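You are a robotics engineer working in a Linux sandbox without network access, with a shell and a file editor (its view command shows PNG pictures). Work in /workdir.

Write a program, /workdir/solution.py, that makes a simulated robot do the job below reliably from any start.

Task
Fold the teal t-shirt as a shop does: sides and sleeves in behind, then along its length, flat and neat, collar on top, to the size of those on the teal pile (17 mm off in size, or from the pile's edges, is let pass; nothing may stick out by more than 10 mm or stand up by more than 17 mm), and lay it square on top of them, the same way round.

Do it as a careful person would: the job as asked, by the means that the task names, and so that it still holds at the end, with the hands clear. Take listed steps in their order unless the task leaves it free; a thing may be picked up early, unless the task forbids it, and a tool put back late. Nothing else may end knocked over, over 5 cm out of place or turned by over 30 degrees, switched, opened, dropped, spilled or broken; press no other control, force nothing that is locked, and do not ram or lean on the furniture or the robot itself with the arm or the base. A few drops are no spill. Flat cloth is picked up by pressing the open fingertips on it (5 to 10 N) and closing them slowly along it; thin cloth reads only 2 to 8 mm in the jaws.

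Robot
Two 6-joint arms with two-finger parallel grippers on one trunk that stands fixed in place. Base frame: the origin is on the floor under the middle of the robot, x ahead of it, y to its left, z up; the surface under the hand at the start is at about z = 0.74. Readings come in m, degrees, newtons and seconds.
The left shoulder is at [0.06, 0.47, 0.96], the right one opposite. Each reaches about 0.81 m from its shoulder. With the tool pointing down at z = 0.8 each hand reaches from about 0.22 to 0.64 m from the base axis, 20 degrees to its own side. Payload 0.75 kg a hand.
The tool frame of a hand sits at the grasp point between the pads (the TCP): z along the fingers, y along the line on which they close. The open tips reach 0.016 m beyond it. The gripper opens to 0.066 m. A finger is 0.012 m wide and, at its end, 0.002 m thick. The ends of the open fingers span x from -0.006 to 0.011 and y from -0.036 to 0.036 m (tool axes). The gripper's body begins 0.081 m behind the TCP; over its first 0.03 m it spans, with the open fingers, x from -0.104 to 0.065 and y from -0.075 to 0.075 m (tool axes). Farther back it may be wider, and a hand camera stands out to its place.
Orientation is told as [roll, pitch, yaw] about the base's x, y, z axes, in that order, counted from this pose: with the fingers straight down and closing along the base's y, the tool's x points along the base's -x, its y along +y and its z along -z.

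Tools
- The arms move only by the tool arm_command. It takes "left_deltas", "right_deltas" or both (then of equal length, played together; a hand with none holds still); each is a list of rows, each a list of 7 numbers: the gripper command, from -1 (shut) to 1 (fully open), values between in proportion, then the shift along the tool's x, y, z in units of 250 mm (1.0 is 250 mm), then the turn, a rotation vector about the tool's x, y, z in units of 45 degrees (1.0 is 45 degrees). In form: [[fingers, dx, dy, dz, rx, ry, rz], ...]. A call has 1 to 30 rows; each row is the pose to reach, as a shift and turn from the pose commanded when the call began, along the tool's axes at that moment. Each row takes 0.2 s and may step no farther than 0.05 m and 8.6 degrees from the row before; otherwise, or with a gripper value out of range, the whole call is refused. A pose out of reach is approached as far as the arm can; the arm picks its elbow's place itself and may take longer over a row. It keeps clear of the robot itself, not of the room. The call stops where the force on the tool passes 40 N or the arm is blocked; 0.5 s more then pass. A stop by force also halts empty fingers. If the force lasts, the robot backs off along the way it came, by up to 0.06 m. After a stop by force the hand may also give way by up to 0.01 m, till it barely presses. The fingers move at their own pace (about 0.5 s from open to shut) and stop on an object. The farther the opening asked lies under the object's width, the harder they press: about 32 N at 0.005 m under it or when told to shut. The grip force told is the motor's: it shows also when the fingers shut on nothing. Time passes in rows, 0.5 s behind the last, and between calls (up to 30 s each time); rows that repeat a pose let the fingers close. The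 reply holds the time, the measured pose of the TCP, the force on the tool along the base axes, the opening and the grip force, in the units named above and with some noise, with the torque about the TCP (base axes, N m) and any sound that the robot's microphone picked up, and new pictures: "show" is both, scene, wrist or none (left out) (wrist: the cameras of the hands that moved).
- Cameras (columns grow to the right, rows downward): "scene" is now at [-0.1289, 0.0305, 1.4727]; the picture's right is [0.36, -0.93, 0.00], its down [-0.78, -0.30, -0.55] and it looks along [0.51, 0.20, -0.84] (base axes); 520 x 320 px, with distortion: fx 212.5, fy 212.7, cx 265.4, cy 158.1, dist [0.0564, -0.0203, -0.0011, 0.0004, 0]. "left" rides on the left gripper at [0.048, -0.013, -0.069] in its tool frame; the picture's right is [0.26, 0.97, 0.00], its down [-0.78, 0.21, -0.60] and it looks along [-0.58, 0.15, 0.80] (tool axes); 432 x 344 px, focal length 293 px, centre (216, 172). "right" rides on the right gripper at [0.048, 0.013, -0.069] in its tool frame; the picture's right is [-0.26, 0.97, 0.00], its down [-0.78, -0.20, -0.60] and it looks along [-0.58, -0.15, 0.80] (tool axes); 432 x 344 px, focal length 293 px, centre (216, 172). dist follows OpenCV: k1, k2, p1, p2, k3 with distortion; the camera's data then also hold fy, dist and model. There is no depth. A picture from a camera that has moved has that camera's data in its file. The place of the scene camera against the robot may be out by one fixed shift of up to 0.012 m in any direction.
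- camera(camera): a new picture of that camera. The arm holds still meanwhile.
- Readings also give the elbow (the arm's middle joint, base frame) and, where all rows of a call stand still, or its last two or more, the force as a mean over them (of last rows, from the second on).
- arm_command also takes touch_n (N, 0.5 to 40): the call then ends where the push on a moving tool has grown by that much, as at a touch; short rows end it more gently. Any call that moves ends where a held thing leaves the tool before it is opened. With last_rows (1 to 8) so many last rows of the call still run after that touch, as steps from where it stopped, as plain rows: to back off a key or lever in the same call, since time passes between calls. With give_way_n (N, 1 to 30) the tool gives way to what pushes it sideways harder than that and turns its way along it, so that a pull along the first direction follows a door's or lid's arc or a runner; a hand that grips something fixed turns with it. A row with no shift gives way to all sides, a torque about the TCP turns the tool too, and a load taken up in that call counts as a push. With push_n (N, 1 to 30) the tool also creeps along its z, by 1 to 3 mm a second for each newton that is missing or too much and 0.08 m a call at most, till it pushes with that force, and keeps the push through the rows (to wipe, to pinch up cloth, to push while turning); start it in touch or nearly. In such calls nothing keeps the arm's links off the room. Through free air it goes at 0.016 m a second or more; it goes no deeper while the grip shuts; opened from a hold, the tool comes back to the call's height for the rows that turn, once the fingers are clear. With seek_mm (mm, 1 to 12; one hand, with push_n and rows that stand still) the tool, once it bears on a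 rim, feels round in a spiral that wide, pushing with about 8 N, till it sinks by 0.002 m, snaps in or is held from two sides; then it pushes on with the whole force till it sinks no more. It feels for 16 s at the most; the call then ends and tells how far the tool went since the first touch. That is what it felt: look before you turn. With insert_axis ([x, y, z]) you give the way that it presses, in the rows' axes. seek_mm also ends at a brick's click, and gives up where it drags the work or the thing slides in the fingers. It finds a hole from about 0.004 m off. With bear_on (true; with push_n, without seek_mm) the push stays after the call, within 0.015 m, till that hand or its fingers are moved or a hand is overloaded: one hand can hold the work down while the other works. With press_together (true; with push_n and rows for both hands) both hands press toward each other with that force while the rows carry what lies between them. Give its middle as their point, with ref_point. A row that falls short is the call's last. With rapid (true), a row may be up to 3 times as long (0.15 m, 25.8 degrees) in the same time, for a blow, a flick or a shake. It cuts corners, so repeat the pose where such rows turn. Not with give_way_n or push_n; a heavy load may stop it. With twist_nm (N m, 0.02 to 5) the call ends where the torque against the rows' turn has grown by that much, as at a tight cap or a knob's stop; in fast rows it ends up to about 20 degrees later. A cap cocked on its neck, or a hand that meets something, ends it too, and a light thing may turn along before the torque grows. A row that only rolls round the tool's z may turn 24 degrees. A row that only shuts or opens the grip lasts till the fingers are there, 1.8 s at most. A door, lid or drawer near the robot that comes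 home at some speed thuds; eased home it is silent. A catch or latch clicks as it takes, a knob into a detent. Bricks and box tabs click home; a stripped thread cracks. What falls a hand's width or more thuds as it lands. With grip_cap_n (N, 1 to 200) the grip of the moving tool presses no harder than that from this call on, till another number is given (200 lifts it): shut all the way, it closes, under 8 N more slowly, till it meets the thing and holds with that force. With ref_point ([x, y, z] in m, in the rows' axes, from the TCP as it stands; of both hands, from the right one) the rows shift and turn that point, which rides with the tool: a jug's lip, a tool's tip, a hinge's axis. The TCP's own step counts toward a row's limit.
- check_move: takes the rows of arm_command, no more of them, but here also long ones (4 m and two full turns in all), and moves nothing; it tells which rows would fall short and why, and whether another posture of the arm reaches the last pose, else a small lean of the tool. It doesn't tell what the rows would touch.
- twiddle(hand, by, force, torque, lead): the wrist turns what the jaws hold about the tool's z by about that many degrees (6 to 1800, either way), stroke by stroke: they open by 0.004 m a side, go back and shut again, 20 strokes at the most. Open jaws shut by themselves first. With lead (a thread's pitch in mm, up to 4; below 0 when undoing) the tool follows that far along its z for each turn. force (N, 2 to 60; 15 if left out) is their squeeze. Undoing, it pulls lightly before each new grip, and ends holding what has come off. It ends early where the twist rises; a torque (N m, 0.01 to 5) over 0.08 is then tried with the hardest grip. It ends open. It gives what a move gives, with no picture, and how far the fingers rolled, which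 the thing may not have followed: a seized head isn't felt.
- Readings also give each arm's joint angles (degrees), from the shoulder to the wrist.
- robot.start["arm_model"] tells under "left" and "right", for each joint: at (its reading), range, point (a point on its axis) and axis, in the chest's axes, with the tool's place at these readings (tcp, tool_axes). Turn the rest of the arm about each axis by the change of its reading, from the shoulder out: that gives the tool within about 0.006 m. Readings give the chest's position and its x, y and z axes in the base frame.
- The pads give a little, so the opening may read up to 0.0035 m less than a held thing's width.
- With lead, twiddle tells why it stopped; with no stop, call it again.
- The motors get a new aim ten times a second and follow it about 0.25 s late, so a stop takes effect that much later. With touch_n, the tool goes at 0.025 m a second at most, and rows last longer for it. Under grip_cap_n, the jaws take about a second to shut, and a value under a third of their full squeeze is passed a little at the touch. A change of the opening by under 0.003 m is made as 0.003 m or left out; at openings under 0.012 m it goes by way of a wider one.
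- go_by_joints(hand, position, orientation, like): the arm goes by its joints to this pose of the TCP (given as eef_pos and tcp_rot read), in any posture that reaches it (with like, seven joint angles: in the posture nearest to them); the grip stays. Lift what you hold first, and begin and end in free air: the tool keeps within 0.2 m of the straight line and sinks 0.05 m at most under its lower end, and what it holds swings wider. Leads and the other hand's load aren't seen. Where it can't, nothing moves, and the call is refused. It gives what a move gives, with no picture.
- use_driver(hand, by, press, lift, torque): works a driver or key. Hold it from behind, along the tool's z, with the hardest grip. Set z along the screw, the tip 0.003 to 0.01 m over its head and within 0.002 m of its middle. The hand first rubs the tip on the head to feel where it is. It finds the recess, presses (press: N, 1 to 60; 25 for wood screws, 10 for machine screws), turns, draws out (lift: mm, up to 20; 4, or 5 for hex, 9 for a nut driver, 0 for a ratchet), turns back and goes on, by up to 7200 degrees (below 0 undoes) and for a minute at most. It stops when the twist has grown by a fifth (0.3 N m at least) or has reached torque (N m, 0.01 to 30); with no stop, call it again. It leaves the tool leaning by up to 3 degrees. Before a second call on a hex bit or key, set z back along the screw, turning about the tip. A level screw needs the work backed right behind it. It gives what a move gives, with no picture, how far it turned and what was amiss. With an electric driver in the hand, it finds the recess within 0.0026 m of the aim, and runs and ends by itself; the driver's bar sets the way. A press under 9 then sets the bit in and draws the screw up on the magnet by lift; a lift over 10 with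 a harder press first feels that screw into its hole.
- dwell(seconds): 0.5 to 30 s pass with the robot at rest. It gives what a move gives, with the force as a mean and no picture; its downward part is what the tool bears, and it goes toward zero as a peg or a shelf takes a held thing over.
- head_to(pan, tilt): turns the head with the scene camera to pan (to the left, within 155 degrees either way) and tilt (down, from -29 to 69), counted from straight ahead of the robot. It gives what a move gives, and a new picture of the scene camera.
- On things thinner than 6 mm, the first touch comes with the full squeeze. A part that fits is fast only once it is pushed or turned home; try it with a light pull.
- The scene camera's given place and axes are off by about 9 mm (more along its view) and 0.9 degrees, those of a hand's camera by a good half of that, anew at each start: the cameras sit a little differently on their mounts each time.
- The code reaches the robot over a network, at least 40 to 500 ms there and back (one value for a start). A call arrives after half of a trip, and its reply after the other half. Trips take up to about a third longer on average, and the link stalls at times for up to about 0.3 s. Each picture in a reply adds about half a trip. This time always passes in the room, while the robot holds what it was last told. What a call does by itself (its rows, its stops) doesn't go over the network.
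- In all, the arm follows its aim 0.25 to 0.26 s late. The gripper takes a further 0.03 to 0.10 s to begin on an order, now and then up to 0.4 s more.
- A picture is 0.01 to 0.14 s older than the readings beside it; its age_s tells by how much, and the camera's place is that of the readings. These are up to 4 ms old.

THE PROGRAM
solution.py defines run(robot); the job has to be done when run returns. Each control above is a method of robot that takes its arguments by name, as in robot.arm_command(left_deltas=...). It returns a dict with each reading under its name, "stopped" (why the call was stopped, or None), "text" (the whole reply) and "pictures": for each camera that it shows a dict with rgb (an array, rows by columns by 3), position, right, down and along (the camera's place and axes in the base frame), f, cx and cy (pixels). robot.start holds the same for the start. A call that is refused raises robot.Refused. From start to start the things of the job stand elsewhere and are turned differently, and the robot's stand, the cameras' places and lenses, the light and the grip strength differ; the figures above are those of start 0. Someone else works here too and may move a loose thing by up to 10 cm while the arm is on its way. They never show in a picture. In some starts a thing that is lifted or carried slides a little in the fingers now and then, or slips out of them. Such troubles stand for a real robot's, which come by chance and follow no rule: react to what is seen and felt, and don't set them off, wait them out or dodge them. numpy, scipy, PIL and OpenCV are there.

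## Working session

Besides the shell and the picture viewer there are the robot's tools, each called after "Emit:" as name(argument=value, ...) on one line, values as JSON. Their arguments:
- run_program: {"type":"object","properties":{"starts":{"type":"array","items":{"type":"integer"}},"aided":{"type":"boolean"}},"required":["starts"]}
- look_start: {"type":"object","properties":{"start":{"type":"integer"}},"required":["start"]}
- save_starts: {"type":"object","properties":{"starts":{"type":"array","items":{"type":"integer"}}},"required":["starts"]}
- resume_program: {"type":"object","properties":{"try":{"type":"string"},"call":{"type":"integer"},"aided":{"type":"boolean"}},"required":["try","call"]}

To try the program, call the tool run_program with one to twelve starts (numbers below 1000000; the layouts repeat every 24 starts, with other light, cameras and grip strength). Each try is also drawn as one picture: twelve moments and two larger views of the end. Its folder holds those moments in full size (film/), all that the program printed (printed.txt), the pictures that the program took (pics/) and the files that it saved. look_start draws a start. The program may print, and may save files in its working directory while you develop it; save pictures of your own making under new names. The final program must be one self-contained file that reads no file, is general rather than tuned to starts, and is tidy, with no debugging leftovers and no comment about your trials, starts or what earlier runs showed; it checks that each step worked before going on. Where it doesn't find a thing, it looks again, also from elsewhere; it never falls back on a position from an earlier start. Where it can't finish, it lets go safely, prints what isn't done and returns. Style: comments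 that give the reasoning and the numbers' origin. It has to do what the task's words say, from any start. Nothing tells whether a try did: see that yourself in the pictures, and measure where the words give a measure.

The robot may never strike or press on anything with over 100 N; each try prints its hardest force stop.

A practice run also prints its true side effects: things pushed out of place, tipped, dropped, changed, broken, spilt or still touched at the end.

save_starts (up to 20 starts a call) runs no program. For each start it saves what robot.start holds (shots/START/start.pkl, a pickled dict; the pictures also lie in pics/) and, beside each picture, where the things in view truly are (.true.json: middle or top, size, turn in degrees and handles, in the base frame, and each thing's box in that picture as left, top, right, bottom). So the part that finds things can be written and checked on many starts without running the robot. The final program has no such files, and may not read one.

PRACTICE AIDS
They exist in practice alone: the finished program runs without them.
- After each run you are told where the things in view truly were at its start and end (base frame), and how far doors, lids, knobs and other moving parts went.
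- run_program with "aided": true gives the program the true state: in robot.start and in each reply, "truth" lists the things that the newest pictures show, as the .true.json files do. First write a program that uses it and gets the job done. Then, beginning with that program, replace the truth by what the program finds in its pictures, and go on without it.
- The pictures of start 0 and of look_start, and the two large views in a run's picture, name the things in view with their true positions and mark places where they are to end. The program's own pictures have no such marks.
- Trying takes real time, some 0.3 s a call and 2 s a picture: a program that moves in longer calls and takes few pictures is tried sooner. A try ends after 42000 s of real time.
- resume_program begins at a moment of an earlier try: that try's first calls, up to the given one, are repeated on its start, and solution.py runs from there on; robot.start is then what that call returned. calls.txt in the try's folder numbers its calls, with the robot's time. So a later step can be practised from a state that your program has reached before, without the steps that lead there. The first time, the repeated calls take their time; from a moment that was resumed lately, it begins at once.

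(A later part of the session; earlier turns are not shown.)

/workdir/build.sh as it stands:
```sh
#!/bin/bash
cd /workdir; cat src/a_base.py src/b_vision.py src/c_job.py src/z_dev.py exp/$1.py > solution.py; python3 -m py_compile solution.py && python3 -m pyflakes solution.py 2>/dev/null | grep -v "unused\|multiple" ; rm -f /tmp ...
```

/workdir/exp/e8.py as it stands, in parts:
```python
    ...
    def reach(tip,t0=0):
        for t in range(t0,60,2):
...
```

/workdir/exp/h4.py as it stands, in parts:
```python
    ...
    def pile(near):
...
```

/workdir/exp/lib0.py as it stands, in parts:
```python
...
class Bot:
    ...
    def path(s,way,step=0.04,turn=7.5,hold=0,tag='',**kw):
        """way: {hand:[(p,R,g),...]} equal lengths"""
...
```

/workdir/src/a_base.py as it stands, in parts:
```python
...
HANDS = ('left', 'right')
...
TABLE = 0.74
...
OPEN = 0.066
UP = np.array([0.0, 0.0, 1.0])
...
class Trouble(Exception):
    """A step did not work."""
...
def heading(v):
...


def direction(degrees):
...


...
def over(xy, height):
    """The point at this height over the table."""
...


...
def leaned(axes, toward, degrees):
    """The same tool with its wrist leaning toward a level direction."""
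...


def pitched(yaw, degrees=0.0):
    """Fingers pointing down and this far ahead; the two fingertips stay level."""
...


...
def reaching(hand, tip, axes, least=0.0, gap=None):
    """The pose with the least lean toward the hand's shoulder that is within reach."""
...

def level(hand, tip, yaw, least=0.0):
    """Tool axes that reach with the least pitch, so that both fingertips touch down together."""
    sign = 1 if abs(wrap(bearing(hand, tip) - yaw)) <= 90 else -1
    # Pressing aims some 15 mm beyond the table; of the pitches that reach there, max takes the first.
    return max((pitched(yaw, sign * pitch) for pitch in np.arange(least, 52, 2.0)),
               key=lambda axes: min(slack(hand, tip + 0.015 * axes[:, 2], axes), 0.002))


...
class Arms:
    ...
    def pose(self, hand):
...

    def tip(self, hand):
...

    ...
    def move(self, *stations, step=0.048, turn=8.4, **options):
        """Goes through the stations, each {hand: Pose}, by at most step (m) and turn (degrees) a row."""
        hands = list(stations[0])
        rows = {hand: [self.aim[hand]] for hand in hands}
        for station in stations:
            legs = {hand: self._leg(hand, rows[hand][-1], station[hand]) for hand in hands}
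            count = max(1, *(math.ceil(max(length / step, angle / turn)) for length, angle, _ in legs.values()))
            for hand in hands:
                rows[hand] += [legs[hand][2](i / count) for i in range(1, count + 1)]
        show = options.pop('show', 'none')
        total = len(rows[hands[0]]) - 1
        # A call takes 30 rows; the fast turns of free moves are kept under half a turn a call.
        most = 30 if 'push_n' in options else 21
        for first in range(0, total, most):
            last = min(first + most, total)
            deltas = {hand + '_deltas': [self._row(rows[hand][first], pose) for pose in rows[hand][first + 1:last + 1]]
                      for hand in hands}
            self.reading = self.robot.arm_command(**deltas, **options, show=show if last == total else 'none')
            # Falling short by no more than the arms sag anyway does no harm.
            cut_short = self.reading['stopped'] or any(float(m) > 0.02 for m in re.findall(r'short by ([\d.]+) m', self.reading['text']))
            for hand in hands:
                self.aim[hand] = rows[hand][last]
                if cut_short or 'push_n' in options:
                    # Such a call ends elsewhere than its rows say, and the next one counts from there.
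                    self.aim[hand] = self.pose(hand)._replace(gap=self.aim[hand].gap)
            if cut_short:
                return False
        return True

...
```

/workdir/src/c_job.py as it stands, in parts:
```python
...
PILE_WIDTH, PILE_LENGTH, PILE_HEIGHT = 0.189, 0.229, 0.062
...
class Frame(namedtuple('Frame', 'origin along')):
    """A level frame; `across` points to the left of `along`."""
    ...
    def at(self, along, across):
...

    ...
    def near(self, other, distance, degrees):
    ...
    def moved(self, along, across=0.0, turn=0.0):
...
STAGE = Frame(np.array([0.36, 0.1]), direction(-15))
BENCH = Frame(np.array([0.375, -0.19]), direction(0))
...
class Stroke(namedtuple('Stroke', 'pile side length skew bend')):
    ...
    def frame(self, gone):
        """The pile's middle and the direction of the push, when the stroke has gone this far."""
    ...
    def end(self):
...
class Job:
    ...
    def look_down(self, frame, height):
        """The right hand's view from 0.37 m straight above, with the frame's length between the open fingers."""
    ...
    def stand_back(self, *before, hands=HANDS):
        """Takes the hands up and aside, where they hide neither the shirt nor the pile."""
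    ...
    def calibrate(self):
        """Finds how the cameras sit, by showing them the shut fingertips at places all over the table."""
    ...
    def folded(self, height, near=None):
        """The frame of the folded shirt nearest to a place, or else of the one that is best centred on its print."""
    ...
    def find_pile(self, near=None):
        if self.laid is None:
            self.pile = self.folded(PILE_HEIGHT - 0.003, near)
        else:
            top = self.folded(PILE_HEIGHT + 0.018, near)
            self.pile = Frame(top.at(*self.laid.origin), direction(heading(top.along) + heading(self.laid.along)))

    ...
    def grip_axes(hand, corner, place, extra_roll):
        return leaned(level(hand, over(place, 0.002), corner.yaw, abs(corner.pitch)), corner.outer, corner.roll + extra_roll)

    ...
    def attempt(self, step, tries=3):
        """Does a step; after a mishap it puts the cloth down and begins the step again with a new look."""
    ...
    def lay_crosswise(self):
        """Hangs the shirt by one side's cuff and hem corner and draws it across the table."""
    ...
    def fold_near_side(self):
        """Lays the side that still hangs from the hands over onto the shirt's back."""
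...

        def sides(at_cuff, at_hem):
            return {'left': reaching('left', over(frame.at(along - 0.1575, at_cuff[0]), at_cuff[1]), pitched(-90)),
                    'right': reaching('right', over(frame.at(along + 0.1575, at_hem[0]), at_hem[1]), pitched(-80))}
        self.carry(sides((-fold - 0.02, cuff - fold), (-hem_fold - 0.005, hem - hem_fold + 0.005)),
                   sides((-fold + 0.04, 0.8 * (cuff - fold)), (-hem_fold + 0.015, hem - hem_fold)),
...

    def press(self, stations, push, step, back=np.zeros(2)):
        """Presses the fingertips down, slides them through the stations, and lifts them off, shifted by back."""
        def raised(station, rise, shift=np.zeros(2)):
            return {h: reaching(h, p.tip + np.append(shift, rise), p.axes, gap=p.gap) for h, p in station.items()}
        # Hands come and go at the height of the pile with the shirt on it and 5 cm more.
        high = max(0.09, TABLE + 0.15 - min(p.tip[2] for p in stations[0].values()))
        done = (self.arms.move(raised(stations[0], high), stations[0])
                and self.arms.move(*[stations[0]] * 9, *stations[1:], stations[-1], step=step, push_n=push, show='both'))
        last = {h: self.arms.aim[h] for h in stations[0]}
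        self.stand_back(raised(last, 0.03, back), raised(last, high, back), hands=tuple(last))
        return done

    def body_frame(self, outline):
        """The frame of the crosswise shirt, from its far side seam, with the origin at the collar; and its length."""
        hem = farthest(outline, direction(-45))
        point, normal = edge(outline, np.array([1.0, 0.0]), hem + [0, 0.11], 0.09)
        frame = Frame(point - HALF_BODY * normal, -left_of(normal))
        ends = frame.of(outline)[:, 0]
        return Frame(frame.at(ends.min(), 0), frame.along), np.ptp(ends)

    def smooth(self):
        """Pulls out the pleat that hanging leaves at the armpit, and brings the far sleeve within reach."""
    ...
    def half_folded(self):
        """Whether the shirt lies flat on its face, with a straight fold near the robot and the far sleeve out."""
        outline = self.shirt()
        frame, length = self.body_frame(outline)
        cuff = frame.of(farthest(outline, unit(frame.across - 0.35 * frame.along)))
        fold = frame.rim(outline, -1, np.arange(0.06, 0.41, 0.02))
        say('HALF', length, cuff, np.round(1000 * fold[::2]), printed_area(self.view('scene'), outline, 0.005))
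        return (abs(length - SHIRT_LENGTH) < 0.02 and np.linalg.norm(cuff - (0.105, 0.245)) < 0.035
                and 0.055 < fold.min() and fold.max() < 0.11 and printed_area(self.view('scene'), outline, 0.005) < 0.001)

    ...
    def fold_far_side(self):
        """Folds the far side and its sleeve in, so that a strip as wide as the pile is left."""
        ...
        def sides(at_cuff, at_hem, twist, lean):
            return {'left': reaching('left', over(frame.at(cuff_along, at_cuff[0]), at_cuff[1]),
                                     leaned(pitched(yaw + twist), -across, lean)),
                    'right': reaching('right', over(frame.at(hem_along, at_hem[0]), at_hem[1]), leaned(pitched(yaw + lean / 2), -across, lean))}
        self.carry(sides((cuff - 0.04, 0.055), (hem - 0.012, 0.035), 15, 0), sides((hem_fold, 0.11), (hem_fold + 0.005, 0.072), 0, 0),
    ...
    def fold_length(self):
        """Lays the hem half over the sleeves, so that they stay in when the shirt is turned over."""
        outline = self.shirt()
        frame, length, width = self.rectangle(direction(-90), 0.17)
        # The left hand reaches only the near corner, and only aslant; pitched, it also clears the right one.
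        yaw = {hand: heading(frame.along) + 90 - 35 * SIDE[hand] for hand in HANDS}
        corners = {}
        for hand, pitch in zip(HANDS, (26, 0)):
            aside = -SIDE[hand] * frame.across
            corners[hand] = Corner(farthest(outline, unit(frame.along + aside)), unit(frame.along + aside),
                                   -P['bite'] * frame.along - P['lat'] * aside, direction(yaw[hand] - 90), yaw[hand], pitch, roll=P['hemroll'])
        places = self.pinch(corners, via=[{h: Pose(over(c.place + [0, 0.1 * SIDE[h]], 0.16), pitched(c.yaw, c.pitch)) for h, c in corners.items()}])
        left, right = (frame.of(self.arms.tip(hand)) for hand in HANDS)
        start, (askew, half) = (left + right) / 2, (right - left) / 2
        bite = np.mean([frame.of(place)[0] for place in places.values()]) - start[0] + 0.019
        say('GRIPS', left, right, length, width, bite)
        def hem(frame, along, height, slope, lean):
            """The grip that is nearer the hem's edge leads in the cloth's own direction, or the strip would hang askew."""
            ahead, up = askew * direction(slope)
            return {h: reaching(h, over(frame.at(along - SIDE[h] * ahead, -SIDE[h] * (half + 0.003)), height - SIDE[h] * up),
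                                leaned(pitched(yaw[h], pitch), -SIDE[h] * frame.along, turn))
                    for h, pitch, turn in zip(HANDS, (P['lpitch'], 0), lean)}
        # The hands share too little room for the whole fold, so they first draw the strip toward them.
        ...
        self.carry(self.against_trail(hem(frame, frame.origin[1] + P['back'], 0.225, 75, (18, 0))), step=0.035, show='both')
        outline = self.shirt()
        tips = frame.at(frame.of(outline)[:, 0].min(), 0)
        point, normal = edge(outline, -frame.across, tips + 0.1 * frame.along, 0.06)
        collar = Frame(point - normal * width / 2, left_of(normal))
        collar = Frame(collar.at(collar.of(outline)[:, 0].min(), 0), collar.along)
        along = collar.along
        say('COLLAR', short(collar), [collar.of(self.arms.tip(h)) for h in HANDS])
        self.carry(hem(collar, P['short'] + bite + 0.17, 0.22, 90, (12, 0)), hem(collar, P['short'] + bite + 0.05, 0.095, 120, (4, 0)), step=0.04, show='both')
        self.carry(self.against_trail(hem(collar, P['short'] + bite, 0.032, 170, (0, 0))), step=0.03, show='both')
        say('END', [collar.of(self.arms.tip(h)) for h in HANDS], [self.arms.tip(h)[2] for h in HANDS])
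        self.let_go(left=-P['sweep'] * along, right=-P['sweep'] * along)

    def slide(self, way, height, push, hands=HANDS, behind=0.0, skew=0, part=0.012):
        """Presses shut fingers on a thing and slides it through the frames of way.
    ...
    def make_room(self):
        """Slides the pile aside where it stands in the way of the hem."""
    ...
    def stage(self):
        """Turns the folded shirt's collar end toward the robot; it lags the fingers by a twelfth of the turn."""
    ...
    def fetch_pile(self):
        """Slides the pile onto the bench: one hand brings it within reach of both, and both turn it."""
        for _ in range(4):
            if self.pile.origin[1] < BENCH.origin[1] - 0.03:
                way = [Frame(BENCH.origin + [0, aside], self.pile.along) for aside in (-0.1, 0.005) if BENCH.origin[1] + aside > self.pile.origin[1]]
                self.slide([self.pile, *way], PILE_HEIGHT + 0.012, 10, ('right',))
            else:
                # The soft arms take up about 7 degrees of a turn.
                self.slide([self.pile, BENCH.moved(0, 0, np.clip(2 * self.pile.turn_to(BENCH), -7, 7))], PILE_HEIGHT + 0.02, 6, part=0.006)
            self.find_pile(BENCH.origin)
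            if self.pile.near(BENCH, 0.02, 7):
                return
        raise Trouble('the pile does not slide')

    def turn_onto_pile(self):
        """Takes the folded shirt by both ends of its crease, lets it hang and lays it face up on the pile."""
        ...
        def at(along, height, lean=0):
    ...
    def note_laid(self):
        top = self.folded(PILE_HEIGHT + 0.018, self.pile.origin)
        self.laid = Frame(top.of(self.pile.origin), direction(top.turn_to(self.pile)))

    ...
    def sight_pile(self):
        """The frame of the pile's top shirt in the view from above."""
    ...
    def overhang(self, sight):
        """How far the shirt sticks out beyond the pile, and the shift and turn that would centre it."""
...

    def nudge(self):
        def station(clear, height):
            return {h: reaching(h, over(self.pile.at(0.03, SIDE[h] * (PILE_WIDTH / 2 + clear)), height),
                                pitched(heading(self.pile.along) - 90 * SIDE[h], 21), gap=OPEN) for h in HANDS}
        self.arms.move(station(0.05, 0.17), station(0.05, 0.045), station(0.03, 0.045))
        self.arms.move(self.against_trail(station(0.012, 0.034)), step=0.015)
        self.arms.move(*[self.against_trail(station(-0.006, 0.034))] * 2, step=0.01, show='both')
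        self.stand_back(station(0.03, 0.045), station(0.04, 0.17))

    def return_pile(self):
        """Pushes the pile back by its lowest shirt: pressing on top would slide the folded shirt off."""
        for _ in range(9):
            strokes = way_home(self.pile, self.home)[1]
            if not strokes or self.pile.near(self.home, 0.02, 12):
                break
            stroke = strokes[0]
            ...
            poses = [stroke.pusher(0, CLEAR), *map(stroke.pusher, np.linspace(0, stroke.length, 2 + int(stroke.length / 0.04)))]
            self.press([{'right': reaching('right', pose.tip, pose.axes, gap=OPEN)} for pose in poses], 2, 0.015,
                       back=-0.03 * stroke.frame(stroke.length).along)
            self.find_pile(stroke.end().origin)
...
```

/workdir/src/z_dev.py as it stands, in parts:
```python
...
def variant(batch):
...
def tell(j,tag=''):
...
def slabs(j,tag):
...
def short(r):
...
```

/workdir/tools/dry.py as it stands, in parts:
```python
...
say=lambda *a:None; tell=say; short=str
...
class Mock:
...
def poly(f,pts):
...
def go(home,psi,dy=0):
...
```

```bash
cd /workdir && python3 - <<'EOF'
s=open('src/a_base.py').read()
old=s[s.index("            # Falling short by no more"):s.index("            if cut_short:\n                return False")]
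new='''            shortfall = {hand: float(metres) for hand, metres in
                         re.findall(r'(left|right) hand out of reach.*?short by ([\\d.]+) m', self.reading['text'])}
            # Falling short by no more than the arms sag anyway does no harm.
            cut_short = self.reading['stopped'] or max(shortfall.values(), default=0) > 0.02
            for hand in hands:
                self.aim[hand] = rows[hand][last]
                if cut_short or shortfall.get(hand, 0) > 0.008 or 'push_n' in options:
                    # Such a call ends elsewhere than its rows say, and the next one counts from there.
                    self.aim[hand] = self.pose(hand)._replace(gap=self.aim[hand].gap)
'''
s=s.replace(old,new); open('src/a_base.py','w').write(s)

s=open('src/c_job.py').read()
def rep(a,b):
    global s
    assert s.count(a)==1,(s.count(a),a); s=s.replace(a,b)
rep("top = self.folded(PILE_HEIGHT + 0.018, near)","top = self.folded(PILE_HEIGHT + 0.026, near)")
rep("top = self.folded(PILE_HEIGHT + 0.018, self.pile.origin)","top = self.folded(PILE_HEIGHT + 0.026, self.pile.origin)")
# near fold
rep("""        def sides(at_cuff, at_hem):
            return {'left': reaching('left', over(frame.at(along - 0.1575, at_cuff[0]), at_cuff[1]), pitched(-90)),
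                    'right': reaching('right', over(frame.at(along + 0.1575, at_hem[0]), at_hem[1]), pitched(-80))}
""","""        slant = (fold - hem_fold) / 0.22

        def sides(at_cuff, at_hem):
            shortened = slant * (at_hem[0] + hem)
            return {'left': reaching('left', over(frame.at(along - 0.1575, at_cuff[0]), at_cuff[1]), pitched(-90)),
                    'right': reaching('right', over(frame.at(along + 0.1575 - shortened, at_hem[0]), at_hem[1]), pitched(-80))}
""")
rep("and 0.055 < fold.min() and fold.max() < 0.11","and 0.04 < fold.min() and fold.max() < 0.105")
rep("""            return {'left': reaching('left', over(frame.at(cuff_along, at_cuff[0]), at_cuff[1]),
                                     leaned(pitched(yaw + twist), -across, lean)),
                    'right': reaching('right', over(frame.at(hem_along, at_hem[0]), at_hem[1]), leaned(pitched(yaw + lean / 2), -across, lean))}""",
"""            beta = (P['nfold'] - P['nhem']) / 0.315
            alpha = (P['fold'] - P['hemfold'] - P['nfold'] + P['nhem']) / 0.22
            return {'left': reaching('left', over(frame.at(cuff_along - beta * (cuff - at_cuff[0]), at_cuff[0]), at_cuff[1]),
                                     leaned(pitched(yaw + twist), -across, lean)),
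                    'right': reaching('right', over(frame.at(hem_along - (alpha + beta) * (hem - at_hem[0]), at_hem[0]), at_hem[1]),
                                      leaned(pitched(yaw + lean / 2), -across, lean))}""")
old=s[s.index("    def press(self"):s.index("    def body_frame")]
rep(old,'''    def press(self, stations, push, step, retrace=False):
        """Presses the fingertips down, slides them through the stations, and lifts them off there or where they began."""
        def raised(station, rise):
            return {h: reaching(h, p.tip + rise * UP, p.axes, gap=p.gap) for h, p in station.items()}
        # Hands come and go at the height of the pile with the shirt on it and 5 cm more.
        high = max(0.09, TABLE + 0.15 - min(p.tip[2] for p in stations[0].values()))
        done = (self.arms.move(raised(stations[0], high), stations[0])
                and self.arms.move(*[stations[0]] * 9, *stations[1:], stations[-1], step=step, push_n=push, show='both'))
        if retrace and done:
            way_out = [*(raised(station, 0.015) for station in stations[-2::-1]), raised(stations[0], high)]
        else:
            way_out = [raised({h: self.arms.aim[h] for h in stations[0]}, rise) for rise in (0.03, high)]
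        self.stand_back(*way_out, hands=tuple(stations[0]))
        return done

''')
rep(""" for pose in poses], 2, 0.015,
                       back=-0.03 * stroke.frame(stroke.length).along)""",""" for pose in poses], 2, 0.015, retrace=True)""")
rep("""            if self.pile.near(BENCH, 0.02, 7):
                return
        raise Trouble('the pile does not slide')""","""            if self.pile.near(BENCH, 0.025, 8):
                return
        if not self.pile.near(BENCH, 0.045, 15):
            raise Trouble('the pile does not slide')""")
old=s[s.index("    def nudge(self"):s.index("    def return_pile")]
rep(old,'''    def square(self, sight):
        """Slides the shirt on the pile till it is centred; the cloth takes up the first 6 mm of a slide."""
        for _ in range(2):
            out, (along, across, turn) = self.overhang(sight)
            shift = np.array([along, across])
            if out < 0.008 or (np.linalg.norm(shift) < 0.005 and abs(turn) < 3):
                return
            say('FIX', shift, turn)
            self.slide([self.pile, self.pile.moved(*(shift + 0.006 * np.tanh(shift / 0.004)), 1.5 * turn)], PILE_HEIGHT + 0.035, 3, part=0.004)
            tell(self, 'squared')

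    def pat(self):
        """Presses the air out from under the shirt's thickest places: the sleeves and the crease."""
        def above(place, height):
            return {'right': reaching('right', over(self.pile.at(*place), PILE_HEIGHT + height), pitched(heading(self.pile.along)), gap=OPEN)}
        places = ((0.03, 0.04), (0.03, -0.04), (-0.02, 0), (-0.095, 0.04), (-0.095, -0.04))
        self.arms.move(above(places[0], 0.1))
        for place in places:
            self.arms.move(*(above(place, height) for height in (0.06, 0.008, 0.008, 0.07)), step=0.035)
        self.stand_back(hands=('right',))

''')
open('src/c_job.py','w').write(s)
EOF
cat > exp/p4.py <<'EOF'
P=dict(span=0.285,span2=0.305,pull=0.025,nfold=0.075,nhem=0.073,fold=0.0575,hemfold=0.0535,fsweep=0.03,bite=0.010,lat=0.014,lpitch=26,back=0.195,short=0.008,sweep=0.03,hemroll=7,end=0.019,out=0.225,lean=15)
VAR=[dict(),dict(nfold=0.077,nhem=0.068,fold=0.0625,hemfold=0.0435),dict(nfold=0.078,nhem=0.060,fold=0.0655,hemfold=0.0275)]
def first_side(j):
    j.attempt(j.spread); j.attempt(j.pinch_open_side,2); j.lay_crosswise(); j.fold_near_side(); j.smooth()
    say('HALFOK',j.half_folded())
def job(robot):
    v=variant('p4')%3; P.update(VAR[v]); j=Job(robot); say('variant',v,P)
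    j.calibrate(); j.find_pile(); j.home=j.pile; say('HOME',short(j.home)); slabs(j,'start')
    pickle.dump((j.correction,tuple(j.pile)),open('state.pkl','wb'))
    j.make_room(); first_side(j); j.attempt(j.fold_far_side,2)
    j.look_down(Frame(np.array([0.37,0.12]),direction(0)),0.0); j.stand_back()
    j.attempt(j.fold_length,2); j.stage(); j.look_down(STAGE,0.02); j.stand_back()
    j.find_pile(j.pile.origin); j.fetch_pile(); slabs(j,'fetched'); sight=j.sight_pile(); say('SIGHT',short(sight))
    j.attempt(j.turn_onto_pile,1); slabs(j,'laid'); j.square(sight); slabs(j,'squared')
    j.pat(); j.overhang(sight); tell(j,'patted'); j.note_laid()
    j.return_pile(); slabs(j,'home'); tell(j,'end')
EOF
cat tools/dry.py | head -70
```

```text
# dry run of the later steps with made-up perception; flags joint limits and hand-hand clearance
import sys; sys.path.insert(0,'tools')
exec(open('tools/core.py').read())
import inspect,re,os
exec(re.match(r'P=.*',open(f'exp/{sys.argv[1]}.py').read()).group(0))
say=lambda *a:None; tell=say; short=str
if len(sys.argv)>2:
  for s,L in logs('043',[0]):
    for t,r,c in L[-3:]+L[5:7]:
        for h in HANDS: p=pose_of(r,h); print(np.round(posture(h,p.tip,p.axes),2),r[h+'_joint angles'])
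def cloud(p):
    pts=[(x,y,z) for x in (-0.104,-0.05,0,0.065) for y in (-0.075,0,0.075) for z in (-0.081,-0.111) if not (abs(y)>0 and x<-0.06)]+[(0.065,0,-0.056)]+[(0,0,z) for z in (-0.15,-0.2)]
    return p.tip-TIP*p.axes[:,2]+np.array(pts)@p.axes.T
def inside(q,p):
    l=(q-(p.tip-TIP*p.axes[:,2]))@p.axes
    d=np.maximum(np.maximum(np.array([-0.05,-0.075,-0.2])-l,l-np.array([0.065,0.075,-0.081])),0); return np.linalg.norm(d,axis=1).min()
class Mock:
    def __init__(s):
        s.start=dict(pickle.load(open('shots/0/start.pkl','rb'))); s.r=dict(s.start); s.worst={}
    def arm_command(s,show=None,**kw):
        f=inspect.currentframe().f_back; rows=f.f_locals['rows']; first,last=f.f_locals['first'],f.f_locals['last']; names=[]
        while f.f_back: names.append(f.f_code.co_name); f=f.f_back
        tag='.'.join(n for n in names[::-1] if n not in('move','go'))
        w=s.worst.setdefault(tag,dict(slack=1,j7=0,bend=180,gap=1,near=1,low=1))
        now={h:pose_of(s.r,h) for h in HANDS}
        for i in range(first+1,last+1):
            for h in rows:
                p=rows[h][i]; now[h]=p; sp,d,b,t=posture(h,p.tip,p.axes)
                w['slack']=min(w['slack'],slack(h,p.tip,p.axes)); w['j7']=max(w['j7'],abs(t)); w['bend']=min(w['bend'],b)
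                w['near']=min(w['near'],np.linalg.norm((p.tip-SHOULDER[h])[:2])); w['low']=min(w['low'],cloud(p)[:,2].min()-TABLE)
            g=min(inside(cloud(now['left']),now['right']),inside(cloud(now['right']),now['left'])); w['gap']=min(w['gap'],g)
            if os.environ.get('V') and re.search(os.environ['V'],tag) and s.v and i%2==0: print(tag[-14:],*[f"{h[0]} {np.round(now[h].tip,3)} z{np.round(now[h].axes[:2,2],2)} {np.round(posture(h,now[h].tip,now[h].axes)[2:])}" for h in HANDS],round(g,3))
        for h in rows:
            p=rows[h][last]; s.r[h+'_eef_pos']=p.tip-TIP*p.axes[:,2]; s.r[h+'_tcp_rot']=Rotation.from_matrix(p.axes@np.diag([-1.,1,-1])).as_euler('xyz',degrees=True)
            s.r[h+'_finger_gap']=max(p.gap,0.003)
        s.r.update(stopped=None,text=''); return dict(s.r)
def poly(f,pts):
    pts=np.array([f.at(*p) for p in pts]); return np.concatenate([np.linspace(a,b,int(np.linalg.norm(a-b)/0.002)+1) for a,b in zip(pts,np.roll(pts,-1,0))])
def go(home,psi,dy=0):
    j=Job(M); j.pile=j.home=home; j.stand_back(); j.corner_close_up=lambda h,c:c.place
    f=Frame(np.array([0.335,0.13+dy]),direction(psi))
    out=[poly(f,[(0,0.05),(0.03,0.16),(0.095,0.245),(0.17,0.2),(0.15,0.1625),(0.44,0.1625),(0.44,-0.095),(0.02,-0.095),(0,-0.05)])]
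    j.shirt=lambda *a:out[0]
    st={'pile':home,'pkg':None}
    def slide(way,height,*a,**k):
        st['pile' if height>0.05 else 'pkg']=way[-1]; return Job.slide(j,way,height,*a,**k)
    j.slide=slide
    def folded(height,near=None):
        if height<0.03: return Frame(st['pkg'].at(0.015,0),st['pkg'].along)
        fr=inspect.currentframe().f_back.f_back
        if 'end' in fr.f_locals and fr.f_code.co_name=='shove': st['pile']=fr.f_locals['end']
        return st['pile']
    j.folded=folded
    j.make_room(); j.fold_far_side()
    out[0]=poly(f,[(0,0.05),(0.02,0.09),(0.44,0.075),(0.44,-0.095),(0.02,-0.095),(0,-0.05)])
    carry=j.carry
    def c2(*a,**k):
        carry(*a,**k); out[0]=poly(f,[(0.05,0.09),(0.24-P['back'],0.075),(0.24-P['back'],-0.095),(0.05,-0.095)])
    j.carry=c2; st['pkg']=j.fold_length(); j.carry=carry
    j.stage(st['pkg'].origin); j.fetch_pile(); j.tow_onto_pile()
    try: j.return_pile()
    except Trouble as e: print(e)
    return st
M=Mock()
H=[(0.45,-0.39,-4),(0.5,-0.49,-1),(0.357,-0.59,-27),(0.54,-0.53,12),(0.473,-0.405,33),(0.427,-0.647,-22),(0.325,-0.515,20),(0.545,-0.595,-29),(0.4,-0.423,-29),(0.579,-0.627,-22),(0.392,-0.64,13),(0.354,-0.384,8),(0.58,-0.38,-33),(0.32,-0.38,-33),(0.58,-0.65,33)]
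for i,(x,y,h) in enumerate(H):
    M.v=i==int(os.environ.get('I',1)); st=go(Frame(np.array([x,y]),direction(h)),P['psi']+(-5,0,5)[i%3],(-0.01,0.005)[i%2]); print((x,y,h),np.round(1000*(st['pile'].origin-[x,y])),round(heading(st['pile'].along)-h),end=' | ')
print('\npkg')
for t,w in M.worst.items(): print(f'{t:50s}',{k:round(float(v),3) for k,v in w.items()})
```

```bash
cd /workdir && cat > tools/dry5.py <<'EOF'
import sys; sys.path.insert(0,'tools')
src=open('tools/dry.py').read()
exec(src[:src.index('def go(')].replace("len(sys.argv)>2","False"))
exec(re.search(r'VAR=.*',open(f'exp/{sys.argv[1]}.py').read()).group(0)); P.update(VAR[int(sys.argv[2])])
nf,nh=P['nfold'],P['nhem']; w,wh=0.0945+P['fold'],0.0945+P['hemfold']
HALF=[(0,0.05),(0.03,0.16),(0.095,0.245),(0.17,0.2),(0.15,0.1625),(0.44,0.1625),(0.44,-nh),(0.02,-nf),(0,-0.05)]
STRIP=[(0,0.05),(0.02,w/2),(0.22,w/2),(0.43,wh/2),(0.43,-wh/2),(0.22,-w/2),(0.02,-w/2),(0,-0.05)]
PKG=[(0,0.05),(0.02,w/2+0.008),(0.225,w/2+0.008),(0.225,-w/2-0.008),(0.02,-w/2-0.008),(0,-0.05)]
M=Mock(); M.v=True
for home in (Frame(np.array([0.35,-0.5]),direction(20)),Frame(np.array([0.58,-0.6]),direction(-33)),Frame(np.array([0.475,-0.495]),direction(-30))):
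    j=Job(M); j.pile=j.home=home; j.stand_back(); j.corner_close_up=lambda h,c:c.place
    out=[None]; pile=[home]; j.shirt=lambda *a:out[0]; j.folded=lambda *a:pile[0]
    out[0]=poly(Frame(np.array([0.4,0.17]),direction(-88)),HALF); j.smooth()
    out[0]=poly(Frame(np.array([0.365,0.35]),direction(-90)),HALF); j.fold_far_side()
    out[0]=poly(Frame(np.array([0.365,0.345]),direction(-90)),STRIP)
    carry=j.carry
    def c2(*a,**k): carry(*a,**k); out[0]=poly(Frame(np.array([0.365,0.1]),direction(-90)),PKG)
    j.carry=c2; j.fold_length(); j.carry=carry
    def slide(way,h,*a,**k):
        if h<0.05: out[0]=poly(Frame(STAGE.at(-0.112,0),STAGE.along),PKG)
        else: pile[0]=way[-1] if len(a)>1 else BENCH
        return Job.slide(j,way,h,*a,**k)
    j.slide=slide; j.look_down(Frame(np.array([0.365,0.12]),direction(0)),0); j.stand_back(); j.stage(); j.look_down(STAGE,0.02); j.stand_back(); j.fetch_pile(); j.look_down(BENCH.moved(0,0,-90),0.062); j.stand_back(); j.turn_onto_pile(); j.pat(); Job.slide(j,[BENCH,BENCH.moved(0.01,-0.01,3)],0.097,3)
    def fp(near):
        fr=inspect.currentframe().f_back; j.pile=fr.f_locals["stroke"].end()
    j.find_pile=fp; j.return_pile()
    M.v=False
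for t,w in M.worst.items(): print(f'{t:50s}',{k:round(float(v),3) for k,v in w.items()})
EOF
python3 tools/dry5.py p4 0; python3 tools/dry5.py p4 2 | grep "fold_"
```

```text
stand_back                                         {'slack': 0.031, 'j7': 138.103, 'bend': 62.567, 'gap': 0.233, 'near': 0.241, 'low': 0.3}
smooth.press                                       {'slack': 0.018, 'j7': 22.723, 'bend': 37.325, 'gap': 0.152, 'near': 0.258, 'low': 0.086}
smooth.press.stand_back                            {'slack': 0.021, 'j7': 23.41, 'bend': 42.325, 'gap': 0.177, 'near': 0.241, 'low': 0.116}
fold_far_side.pinch                                {'slack': 0.002, 'j7': 124.698, 'bend': 63.007, 'gap': 0.197, 'near': 0.26, 'low': 0.081}
fold_far_side.carry                                {'slack': 0.004, 'j7': 154.502, 'bend': 21.724, 'gap': 0.161, 'near': 0.309, 'low': 0.082}
fold_far_side.let_go.stand_back                    {'slack': 0.029, 'j7': 157.258, 'bend': 21.67, 'gap': 0.171, 'near': 0.231, 'low': 0.083}
fold_length.pinch                                  {'slack': 0.015, 'j7': 55.509, 'bend': 44.571, 'gap': 0.012, 'near': 0.247, 'low': 0.047}
fold_length.c2.carry                               {'slack': 0.005, 'j7': 65.093, 'bend': 21.616, 'gap': 0.0, 'near': 0.459, 'low': 0.068}
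fold_length.let_go.stand_back                      {'slack': 0.005, 'j7': 67.393, 'bend': 18.825, 'gap': 0.0, 'near': 0.241, 'low': 0.069}
look_down                                          {'slack': -0.005, 'j7': 148.134, 'bend': 62.567, 'gap': 0.278, 'near': 0.246, 'low': 0.282}
stage.slide.slide.press                            {'slack': 0.017, 'j7': 111.267, 'bend': 17.318, 'gap': 0.01, 'near': 0.248, 'low': 0.078}
stage.slide.slide.press.stand_back                 {'slack': 0.02, 'j7': 77.749, 'bend': 22.737, 'gap': 0.052, 'near': 0.241, 'low': 0.111}
fetch_pile.slide.slide.press                       {'slack': 0.005, 'j7': 83.759, 'bend': 23.928, 'gap': 0.026, 'near': 0.246, 'low': 0.115}
fetch_pile.slide.slide.press.stand_back            {'slack': 0.004, 'j7': 75.138, 'bend': 30.703, 'gap': 0.044, 'near': 0.241, 'low': 0.16}
turn_onto_pile                                     {'slack': 0.014, 'j7': 157.065, 'bend': 43.793, 'gap': 0.069, 'near': 0.24, 'low': 0.194}
turn_onto_pile.pinch                               {'slack': 0.006, 'j7': 154.726, 'bend': 49.673, 'gap': 0.06, 'near': 0.316, 'low': 0.08}
turn_onto_pile.carry                               {'slack': 0.005, 'j7': 156.406, 'bend': 20.265, 'gap': 0.049, 'near': 0.301, 'low': 0.114}
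turn_onto_pile.let_go.stand_back                   {'slack': 0.016, 'j7': 158.771, 'bend': 20.469, 'gap': 0.049, 'near': 0.234, 'low': 0.149}
pat                                                {'slack': 0.034, 'j7': 55.491, 'bend': 43.874, 'gap': 0.471, 'near': 0.257, 'low': 0.142}
pat.stand_back                                     {'slack': 0.04, 'j7': 42.78, 'bend': 58.853, 'gap': 0.575, 'near': 0.241, 'low': 0.235}
slide.press                                        {'slack': 0.006, 'j7': 64.579, 'bend': 28.019, 'gap': 0.036, 'near': 0.248, 'low': 0.146}
slide.press.stand_back                             {'slack': 0.004, 'j7': 64.579, 'bend': 34.309, 'gap': 0.058, 'near': 0.241, 'low': 0.177}
return_pile.press                                  {'slack': 0.004, 'j7': 157.755, 'bend': 26.147, 'gap': 0.341, 'near': 0.237, 'low': 0.054}
return_pile.press.stand_back                       {'slack': 0.006, 'j7': 155.304, 'bend': 28.334, 'gap': 0.341, 'near': 0.237, 'low': 0.069}
fold_far_side.pinch                                {'slack': 0.002, 'j7': 122.532, 'bend': 62.9, 'gap': 0.197, 'near': 0.26, 'low': 0.081}
fold_far_side.carry                                {'slack': 0.004, 'j7': 156.249, 'bend': 22.288, 'gap': 0.147, 'near': 0.318, 'low': 0.082}
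fold_far_side.let_go.stand_back                    {'slack': 0.029, 'j7': 158.981, 'bend': 22.166, 'gap': 0.15, 'near': 0.237, 'low': 0.083}
fold_length.pinch                                  {'slack': 0.014, 'j7': 53.577, 'bend': 44.526, 'gap': 0.0, 'near': 0.248, 'low': 0.047}
fold_length.c2.carry                               {'slack': 0.005, 'j7': 61.807, 'bend': 21.467, 'gap': 0.0, 'near': 0.449, 'low': 0.068}
fold_length.let_go.stand_back                      {'slack': 0.005, 'j7': 63.655, 'bend': 18.61, 'gap': 0.0, 'near': 0.241, 'low': 0.069}
```

```bash
cd /workdir && sed -i 's/d=np.maximum(np.maximum(np.array(\[-0.05,-0.075,-0.2\])-l,l-np.array(\[0.065,0.075,-0.081\])),0); return np.linalg.norm(d,axis=1).min()/e=np.maximum(np.array([-0.05,-0.075,-0.2])-l,l-np.array([0.065,0.075,-0.081])); return (np.linalg.norm(np.maximum(e,0),axis=1)+np.minimum(e.max(1),0)).min()/' tools/dry.py; sed -i 's/^VAR=\[\(.*\)\]$/VAR=[\1,dict(nfold=0.08,nhem=0.088,fold=0.0725,hemfold=0.08)]/' exp/p4.py; for v in 3 0 2; do echo == $v; V=fold_length python3 tools/dry5.py p4 $v | grep "^_length\|^ld_length\|c2.carry\|go.stand_back l" | awk 'NR>5' | cut -c1-150 | head -34; done
```

```text
== 3
ength.c2.carry l [ 0.28  -0.036  0.884] z[ 0.36 -0.36] [ 37. -52.] r [ 0.435 -0.035  0.886] z[0.05 0.07] [81. 14.] 0.025
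ength.c2.carry l [0.28  0.012 0.834] z[ 0.36 -0.31] [ 30. -57.] r [0.435 0.013 0.836] z[0.09 0.11] [77. 17.] 0.022
ength.c2.carry l [0.28  0.045 0.792] z[ 0.36 -0.27] [ 24. -64.] r [0.435 0.047 0.794] z[0.15 0.21] [65. 19.] 0.008
_go.stand_back l [0.28  0.076 0.774] z[ 0.36 -0.25] [ 20. -70.] r [0.435 0.079 0.774] z[0.21 0.31] [54. 21.] -0.006
_go.stand_back l [0.28  0.091 0.809] z[ 0.36 -0.25] [ 23. -61.] r [0.435 0.094 0.809] z[0.24 0.35] [55. 22.] -0.014
_go.stand_back l [0.28  0.121 0.877] z[ 0.36 -0.25] [ 32. -47.] r [0.435 0.064 0.877] z[0.21 0.29] [66. 20.] 0.03
_go.stand_back l [0.282 0.176 0.929] z[ 0.36 -0.24] [ 39. -37.] r [ 0.424 -0.006  0.93 ] z[0.2  0.25] [65. 18.] 0.12
_go.stand_back l [0.285 0.226 0.964] z[ 0.37 -0.23] [ 46. -29.] r [ 0.402 -0.087  0.964] z[0.24 0.23] [59. 18.] 0.224
_go.stand_back l [0.288 0.276 0.999] z[ 0.38 -0.21] [ 54. -20.] r [ 0.379 -0.167  0.999] z[0.27 0.22] [59. 17.] 0.326
_go.stand_back l [0.292 0.326 1.033] z[ 0.38 -0.19] [ 62. -10.] r [ 0.357 -0.248  1.033] z[0.31 0.2 ] [63. 12.] 0.443
_go.stand_back l [0.295 0.375 1.068] z[ 0.39 -0.17] [71.  3.] r [ 0.334 -0.329  1.068] z[0.35 0.18] [69.  4.] 0.566
_go.stand_back l [0.298 0.425 1.103] z[ 0.4  -0.15] [79. 17.] r [ 0.311 -0.41   1.103] z[0.38 0.16] [ 78. -12.] 0.692
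fold_length.c2.carry                               {'slack': 0.004, 'j7': 68.305, 'bend': 21.851, 'gap': 0.0, 'near': 0.464, 'low': 0.068}
== 0
ength.c2.carry l [ 0.292 -0.036  0.884] z[ 0.36 -0.36] [ 37. -50.] r [ 0.421 -0.035  0.886] z[0.03 0.03] [83. 15.] 0.009
ength.c2.carry l [0.292 0.012 0.834] z[ 0.36 -0.31] [ 29. -55.] r [0.421 0.013 0.836] z[0.04 0.06] [84. 18.] 0.01
ength.c2.carry l [0.292 0.045 0.792] z[ 0.36 -0.27] [ 24. -61.] r [0.421 0.047 0.793] z[0.12 0.17] [68. 20.] -0.006
_go.stand_back l [0.292 0.076 0.774] z[ 0.36 -0.25] [ 20. -66.] r [0.421 0.079 0.774] z[0.19 0.28] [56. 22.] -0.022
_go.stand_back l [0.292 0.091 0.809] z[ 0.36 -0.25] [ 23. -58.] r [0.421 0.094 0.809] z[0.22 0.33] [57. 23.] -0.029
_go.stand_back l [0.292 0.121 0.877] z[ 0.36 -0.25] [ 32. -44.] r [0.421 0.064 0.877] z[0.18 0.27] [69. 21.] 0.014
_go.stand_back l [0.293 0.176 0.929] z[ 0.36 -0.24] [ 39. -34.] r [ 0.411 -0.006  0.93 ] z[0.18 0.22] [67. 19.] 0.106
_go.stand_back l [0.294 0.226 0.964] z[ 0.37 -0.23] [ 46. -27.] r [ 0.391 -0.087  0.964] z[0.22 0.21] [61. 19.] 0.213
_go.stand_back l [0.295 0.276 0.999] z[ 0.38 -0.21] [ 54. -19.] r [ 0.371 -0.167  0.999] z[0.26 0.2 ] [60. 18.] 0.32
_go.stand_back l [0.297 0.326 1.033] z[ 0.38 -0.19] [62. -9.] r [ 0.351 -0.248  1.033] z[0.3  0.19] [64. 13.] 0.44
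_go.stand_back l [0.298 0.375 1.068] z[ 0.39 -0.17] [70.  3.] r [ 0.33  -0.329  1.068] z[0.34 0.17] [70.  4.] 0.565
_go.stand_back l [0.299 0.425 1.103] z[ 0.4  -0.15] [79. 17.] r [ 0.31  -0.41   1.103] z[0.38 0.15] [ 78. -12.] 0.692
fold_length.c2.carry                               {'slack': 0.005, 'j7': 65.093, 'bend': 21.616, 'gap': -0.015, 'near': 0.459, 'low': 0.068}
== 2
ength.c2.carry l [ 0.304 -0.036  0.884] z[ 0.36 -0.36] [ 37. -48.] r [ 0.407 -0.035  0.886] z[0.01 0.02] [83. 16.] -0.01
ength.c2.carry l [0.304 0.012 0.834] z[ 0.36 -0.31] [ 29. -52.] r [0.407 0.013 0.836] z[0.02 0.03] [86. 19.] -0.007
ength.c2.carry l [0.304 0.045 0.792] z[ 0.36 -0.27] [ 24. -58.] r [0.407 0.047 0.793] z[0.1  0.15] [70. 21.] -0.021
_go.stand_back l [0.304 0.076 0.774] z[ 0.36 -0.25] [ 20. -63.] r [0.407 0.079 0.774] z[0.17 0.26] [58. 23.] -0.037
_go.stand_back l [0.304 0.091 0.809] z[ 0.36 -0.25] [ 23. -55.] r [0.407 0.094 0.809] z[0.19 0.3 ] [60. 24.] -0.044
_go.stand_back l [0.304 0.121 0.877] z[ 0.36 -0.25] [ 31. -42.] r [0.407 0.064 0.877] z[0.16 0.25] [71. 22.] -0.002
_go.stand_back l [0.304 0.176 0.929] z[ 0.36 -0.24] [ 39. -32.] r [ 0.398 -0.006  0.93 ] z[0.15 0.2 ] [69. 20.] 0.094
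_go.stand_back l [0.303 0.226 0.964] z[ 0.37 -0.23] [ 45. -25.] r [ 0.38  -0.087  0.964] z[0.2 0.2] [63. 20.] 0.202
_go.stand_back l [0.303 0.276 0.999] z[ 0.38 -0.21] [ 53. -17.] r [ 0.363 -0.167  0.999] z[0.25 0.19] [62. 19.] 0.315
_go.stand_back l [0.302 0.326 1.033] z[ 0.38 -0.19] [62. -8.] r [ 0.345 -0.248  1.033] z[0.29 0.18] [65. 14.] 0.438
_go.stand_back l [0.301 0.375 1.068] z[ 0.39 -0.17] [70.  4.] r [ 0.327 -0.329  1.068] z[0.33 0.17] [71.  5.] 0.564
_go.stand_back l [0.3   0.425 1.103] z[ 0.4  -0.15] [79. 17.] r [ 0.309 -0.41   1.103] z[0.38 0.15] [ 78. -12.] 0.692
fold_length.c2.carry                               {'slack': 0.005, 'j7': 61.807, 'bend': 21.467, 'gap': -0.029, 'near': 0.449, 'low': 0.068}
```

```bash
cd /workdir && python3 - <<'EOF'
s=open('src/a_base.py').read()
s=s.replace("def level(hand, tip, yaw, least=0.0):\n    \"\"\"Tool axes that reach with the least pitch, so","def level(hand, tip, yaw, pitch):\n    \"\"\"Tool axes that reach with the least change of pitch, so")
s=s.replace("max((pitched(yaw, sign * pitch) for pitch in np.arange(least, 52, 2.0)),","max((pitched(yaw, tried) for tried in np.arange(pitch, 52 * sign, 2.0 * sign)),")
open('src/a_base.py','w').write(s)
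s=open('src/c_job.py').read()
def rep(a,b):
    global s
    assert s.count(a)==1,(s.count(a),a); s=s.replace(a,b)
rep("corner.yaw, abs(corner.pitch))","corner.yaw, corner.pitch)")
rep("for hand, pitch in zip(HANDS, (26, 0)):","for hand, pitch in zip(HANDS, (P['lpitch'], P['rpitch'])):")
rep("zip(HANDS, (P['lpitch'], 0), lean)","zip(HANDS, (P['lpitch'], P['rpitch']), lean)")
rep("0.095, 120, (4, 0))","0.095, 120, (6, 0.6 * P['rlean']))")
rep("0.032, 170, (0, 0))","0.032, 170, (4, P['rlean']))")
open('src/c_job.py','w').write(s)
EOF
sed -i 's/lpitch=26/lpitch=28,rpitch=-6,rlean=26/; s/lat=0.014/lat=0.012/' exp/p4.py; for v in 0 2; do echo == $v; V=fold_length python3 tools/dry5.py p4 $v | grep "^_length\|^ld_length\|c2.carry\|go.stand_back l\|pinch  " | cut -c1-150 | grep -v "0\.[1-9][0-9]*$"; done
```

```text
== 0
ength.c2.carry l [ 0.298 -0.086  0.81 ] z[ 0.4  -0.32] [ 38. -57.] r [ 0.429 -0.088  0.811] z[-0.11 -0.03] [79.  9.] 0.031
ength.c2.carry l [ 0.297 -0.134  0.889] z[ 0.38 -0.45] [ 42. -52.] r [ 0.43  -0.135  0.891] z[-0.09 -0.06] [85.  7.] 0.025
ength.c2.carry l [ 0.297 -0.174  0.939] z[ 0.38 -0.5 ] [ 51. -49.] r [ 0.43  -0.175  0.941] z[-0.09 -0.06] [89.  3.] 0.02
ength.c2.carry l [ 0.292 -0.137  0.96 ] z[ 0.38 -0.47] [ 50. -49.] r [ 0.426 -0.137  0.963] z[-0.09 -0.06] [96.  7.] 0.023
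ength.c2.carry l [ 0.29  -0.084  0.934] z[ 0.38 -0.43] [ 43. -51.] r [ 0.423 -0.083  0.936] z[-0.09 -0.01] [95. 10.] 0.024
ength.c2.carry l [ 0.29  -0.036  0.884] z[ 0.38 -0.4 ] [ 33. -55.] r [ 0.423 -0.035  0.886] z[-0.09  0.1 ] [86. 11.] 0.019
ength.c2.carry l [0.29  0.012 0.834] z[ 0.38 -0.36] [ 25. -62.] r [0.423 0.013 0.836] z[-0.09  0.21] [78. 11.] 0.014
ength.c2.carry l [0.29  0.045 0.793] z[ 0.38 -0.34] [ 18. -75.] r [0.423 0.047 0.793] z[-0.07  0.34] [66.  8.] 0.011
_go.stand_back l [0.29  0.076 0.774] z[ 0.38 -0.33] [ 14. -89.] r [0.423 0.079 0.774] z[-0.03  0.46] [56.  4.] 0.021
_go.stand_back l [0.29  0.091 0.809] z[ 0.38 -0.33] [ 16. -73.] r [0.423 0.094 0.809] z[-0.01  0.5 ] [57.  5.] 0.024
_go.stand_back l [0.29  0.121 0.877] z[ 0.38 -0.33] [ 24. -50.] r [0.423 0.064 0.877] z[-0.04  0.45] [67.  8.] 0.062
fold_far_side.pinch                                {'slack': 0.002, 'j7': 124.698, 'bend': 63.007, 'gap': 0.197, 'near': 0.26, 'low': 0.081}
fold_length.pinch                                  {'slack': 0.012, 'j7': 59.044, 'bend': 42.359, 'gap': 0.021, 'near': 0.247, 'low': 0.044}
fold_length.c2.carry                               {'slack': 0.004, 'j7': 85.156, 'bend': 15.286, 'gap': 0.01, 'near': 0.461, 'low': 0.061}
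turn_onto_pile.pinch                               {'slack': 0.006, 'j7': 154.726, 'bend': 49.673, 'gap': 0.06, 'near': 0.316, 'low': 0.08}
== 2
ength.c2.carry l [ 0.31  -0.086  0.81 ] z[ 0.4  -0.32] [ 38. -55.] r [ 0.416 -0.088  0.811] z[-0.11 -0.03] [77. 10.] 0.01
ength.c2.carry l [ 0.309 -0.134  0.889] z[ 0.39 -0.46] [ 41. -51.] r [ 0.417 -0.135  0.891] z[-0.09 -0.06] [83.  8.] 0.004
ength.c2.carry l [ 0.309 -0.174  0.939] z[ 0.39 -0.52] [ 48. -48.] r [ 0.417 -0.175  0.941] z[-0.09 -0.06] [87.  4.] -0.002
ength.c2.carry l [ 0.304 -0.137  0.96 ] z[ 0.39 -0.48] [ 49. -48.] r [ 0.412 -0.137  0.963] z[-0.09 -0.06] [95.  8.] 0.002
ength.c2.carry l [ 0.302 -0.084  0.934] z[ 0.38 -0.43] [ 43. -49.] r [ 0.41  -0.083  0.936] z[-0.09 -0.01] [93. 11.] 0.003
ength.c2.carry l [ 0.302 -0.036  0.884] z[ 0.38 -0.4 ] [ 33. -53.] r [ 0.41  -0.035  0.886] z[-0.09  0.1 ] [83. 12.] -0.002
ength.c2.carry l [0.302 0.012 0.834] z[ 0.38 -0.36] [ 25. -59.] r [0.41  0.013 0.836] z[-0.09  0.21] [75. 12.] -0.007
ength.c2.carry l [0.302 0.045 0.793] z[ 0.38 -0.34] [ 18. -71.] r [0.41  0.047 0.793] z[-0.09  0.33] [66.  9.] -0.006
_go.stand_back l [0.302 0.076 0.774] z[ 0.38 -0.33] [ 14. -84.] r [0.41  0.079 0.774] z[-0.05  0.44] [57.  6.] 0.004
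_go.stand_back l [0.302 0.091 0.809] z[ 0.38 -0.33] [ 16. -69.] r [0.41  0.094 0.809] z[-0.03  0.48] [58.  7.] 0.007
_go.stand_back l [0.302 0.121 0.877] z[ 0.38 -0.33] [ 24. -47.] r [0.41  0.064 0.877] z[-0.06  0.42] [69. 10.] 0.046
fold_far_side.pinch                                {'slack': 0.002, 'j7': 122.532, 'bend': 62.9, 'gap': 0.197, 'near': 0.26, 'low': 0.081}
fold_length.pinch                                  {'slack': 0.014, 'j7': 57.075, 'bend': 42.217, 'gap': 0.003, 'near': 0.248, 'low': 0.044}
fold_length.c2.carry                               {'slack': 0.005, 'j7': 80.994, 'bend': 14.789, 'gap': -0.011, 'near': 0.451, 'low': 0.061}
turn_onto_pile.pinch                               {'slack': 0.006, 'j7': 154.726, 'bend': 49.673, 'gap': 0.06, 'near': 0.316, 'low': 0.08}
```

```bash
cd /workdir && sed -i 's/lpitch=28/lpitch=26/' exp/p4.py && sed -i "s/0.095, 120, (6, 0.6/0.095, 120, (4, 0.6/; s/0.032, 170, (4, P/0.032, 170, (0, P/" src/c_job.py && python3 tools/dry5.py p4 2 | grep fold_length; ./build.sh p4
```

```text
fold_length.pinch                                  {'slack': 0.014, 'j7': 53.877, 'bend': 44.526, 'gap': -0.001, 'near': 0.248, 'low': 0.047}
fold_length.c2.carry                               {'slack': 0.005, 'j7': 62.44, 'bend': 21.494, 'gap': -0.013, 'near': 0.451, 'low': 0.068}
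fold_length.let_go.stand_back                      {'slack': 0.005, 'j7': 64.376, 'bend': 18.649, 'gap': -0.013, 'near': 0.241, 'low': 0.069}
```

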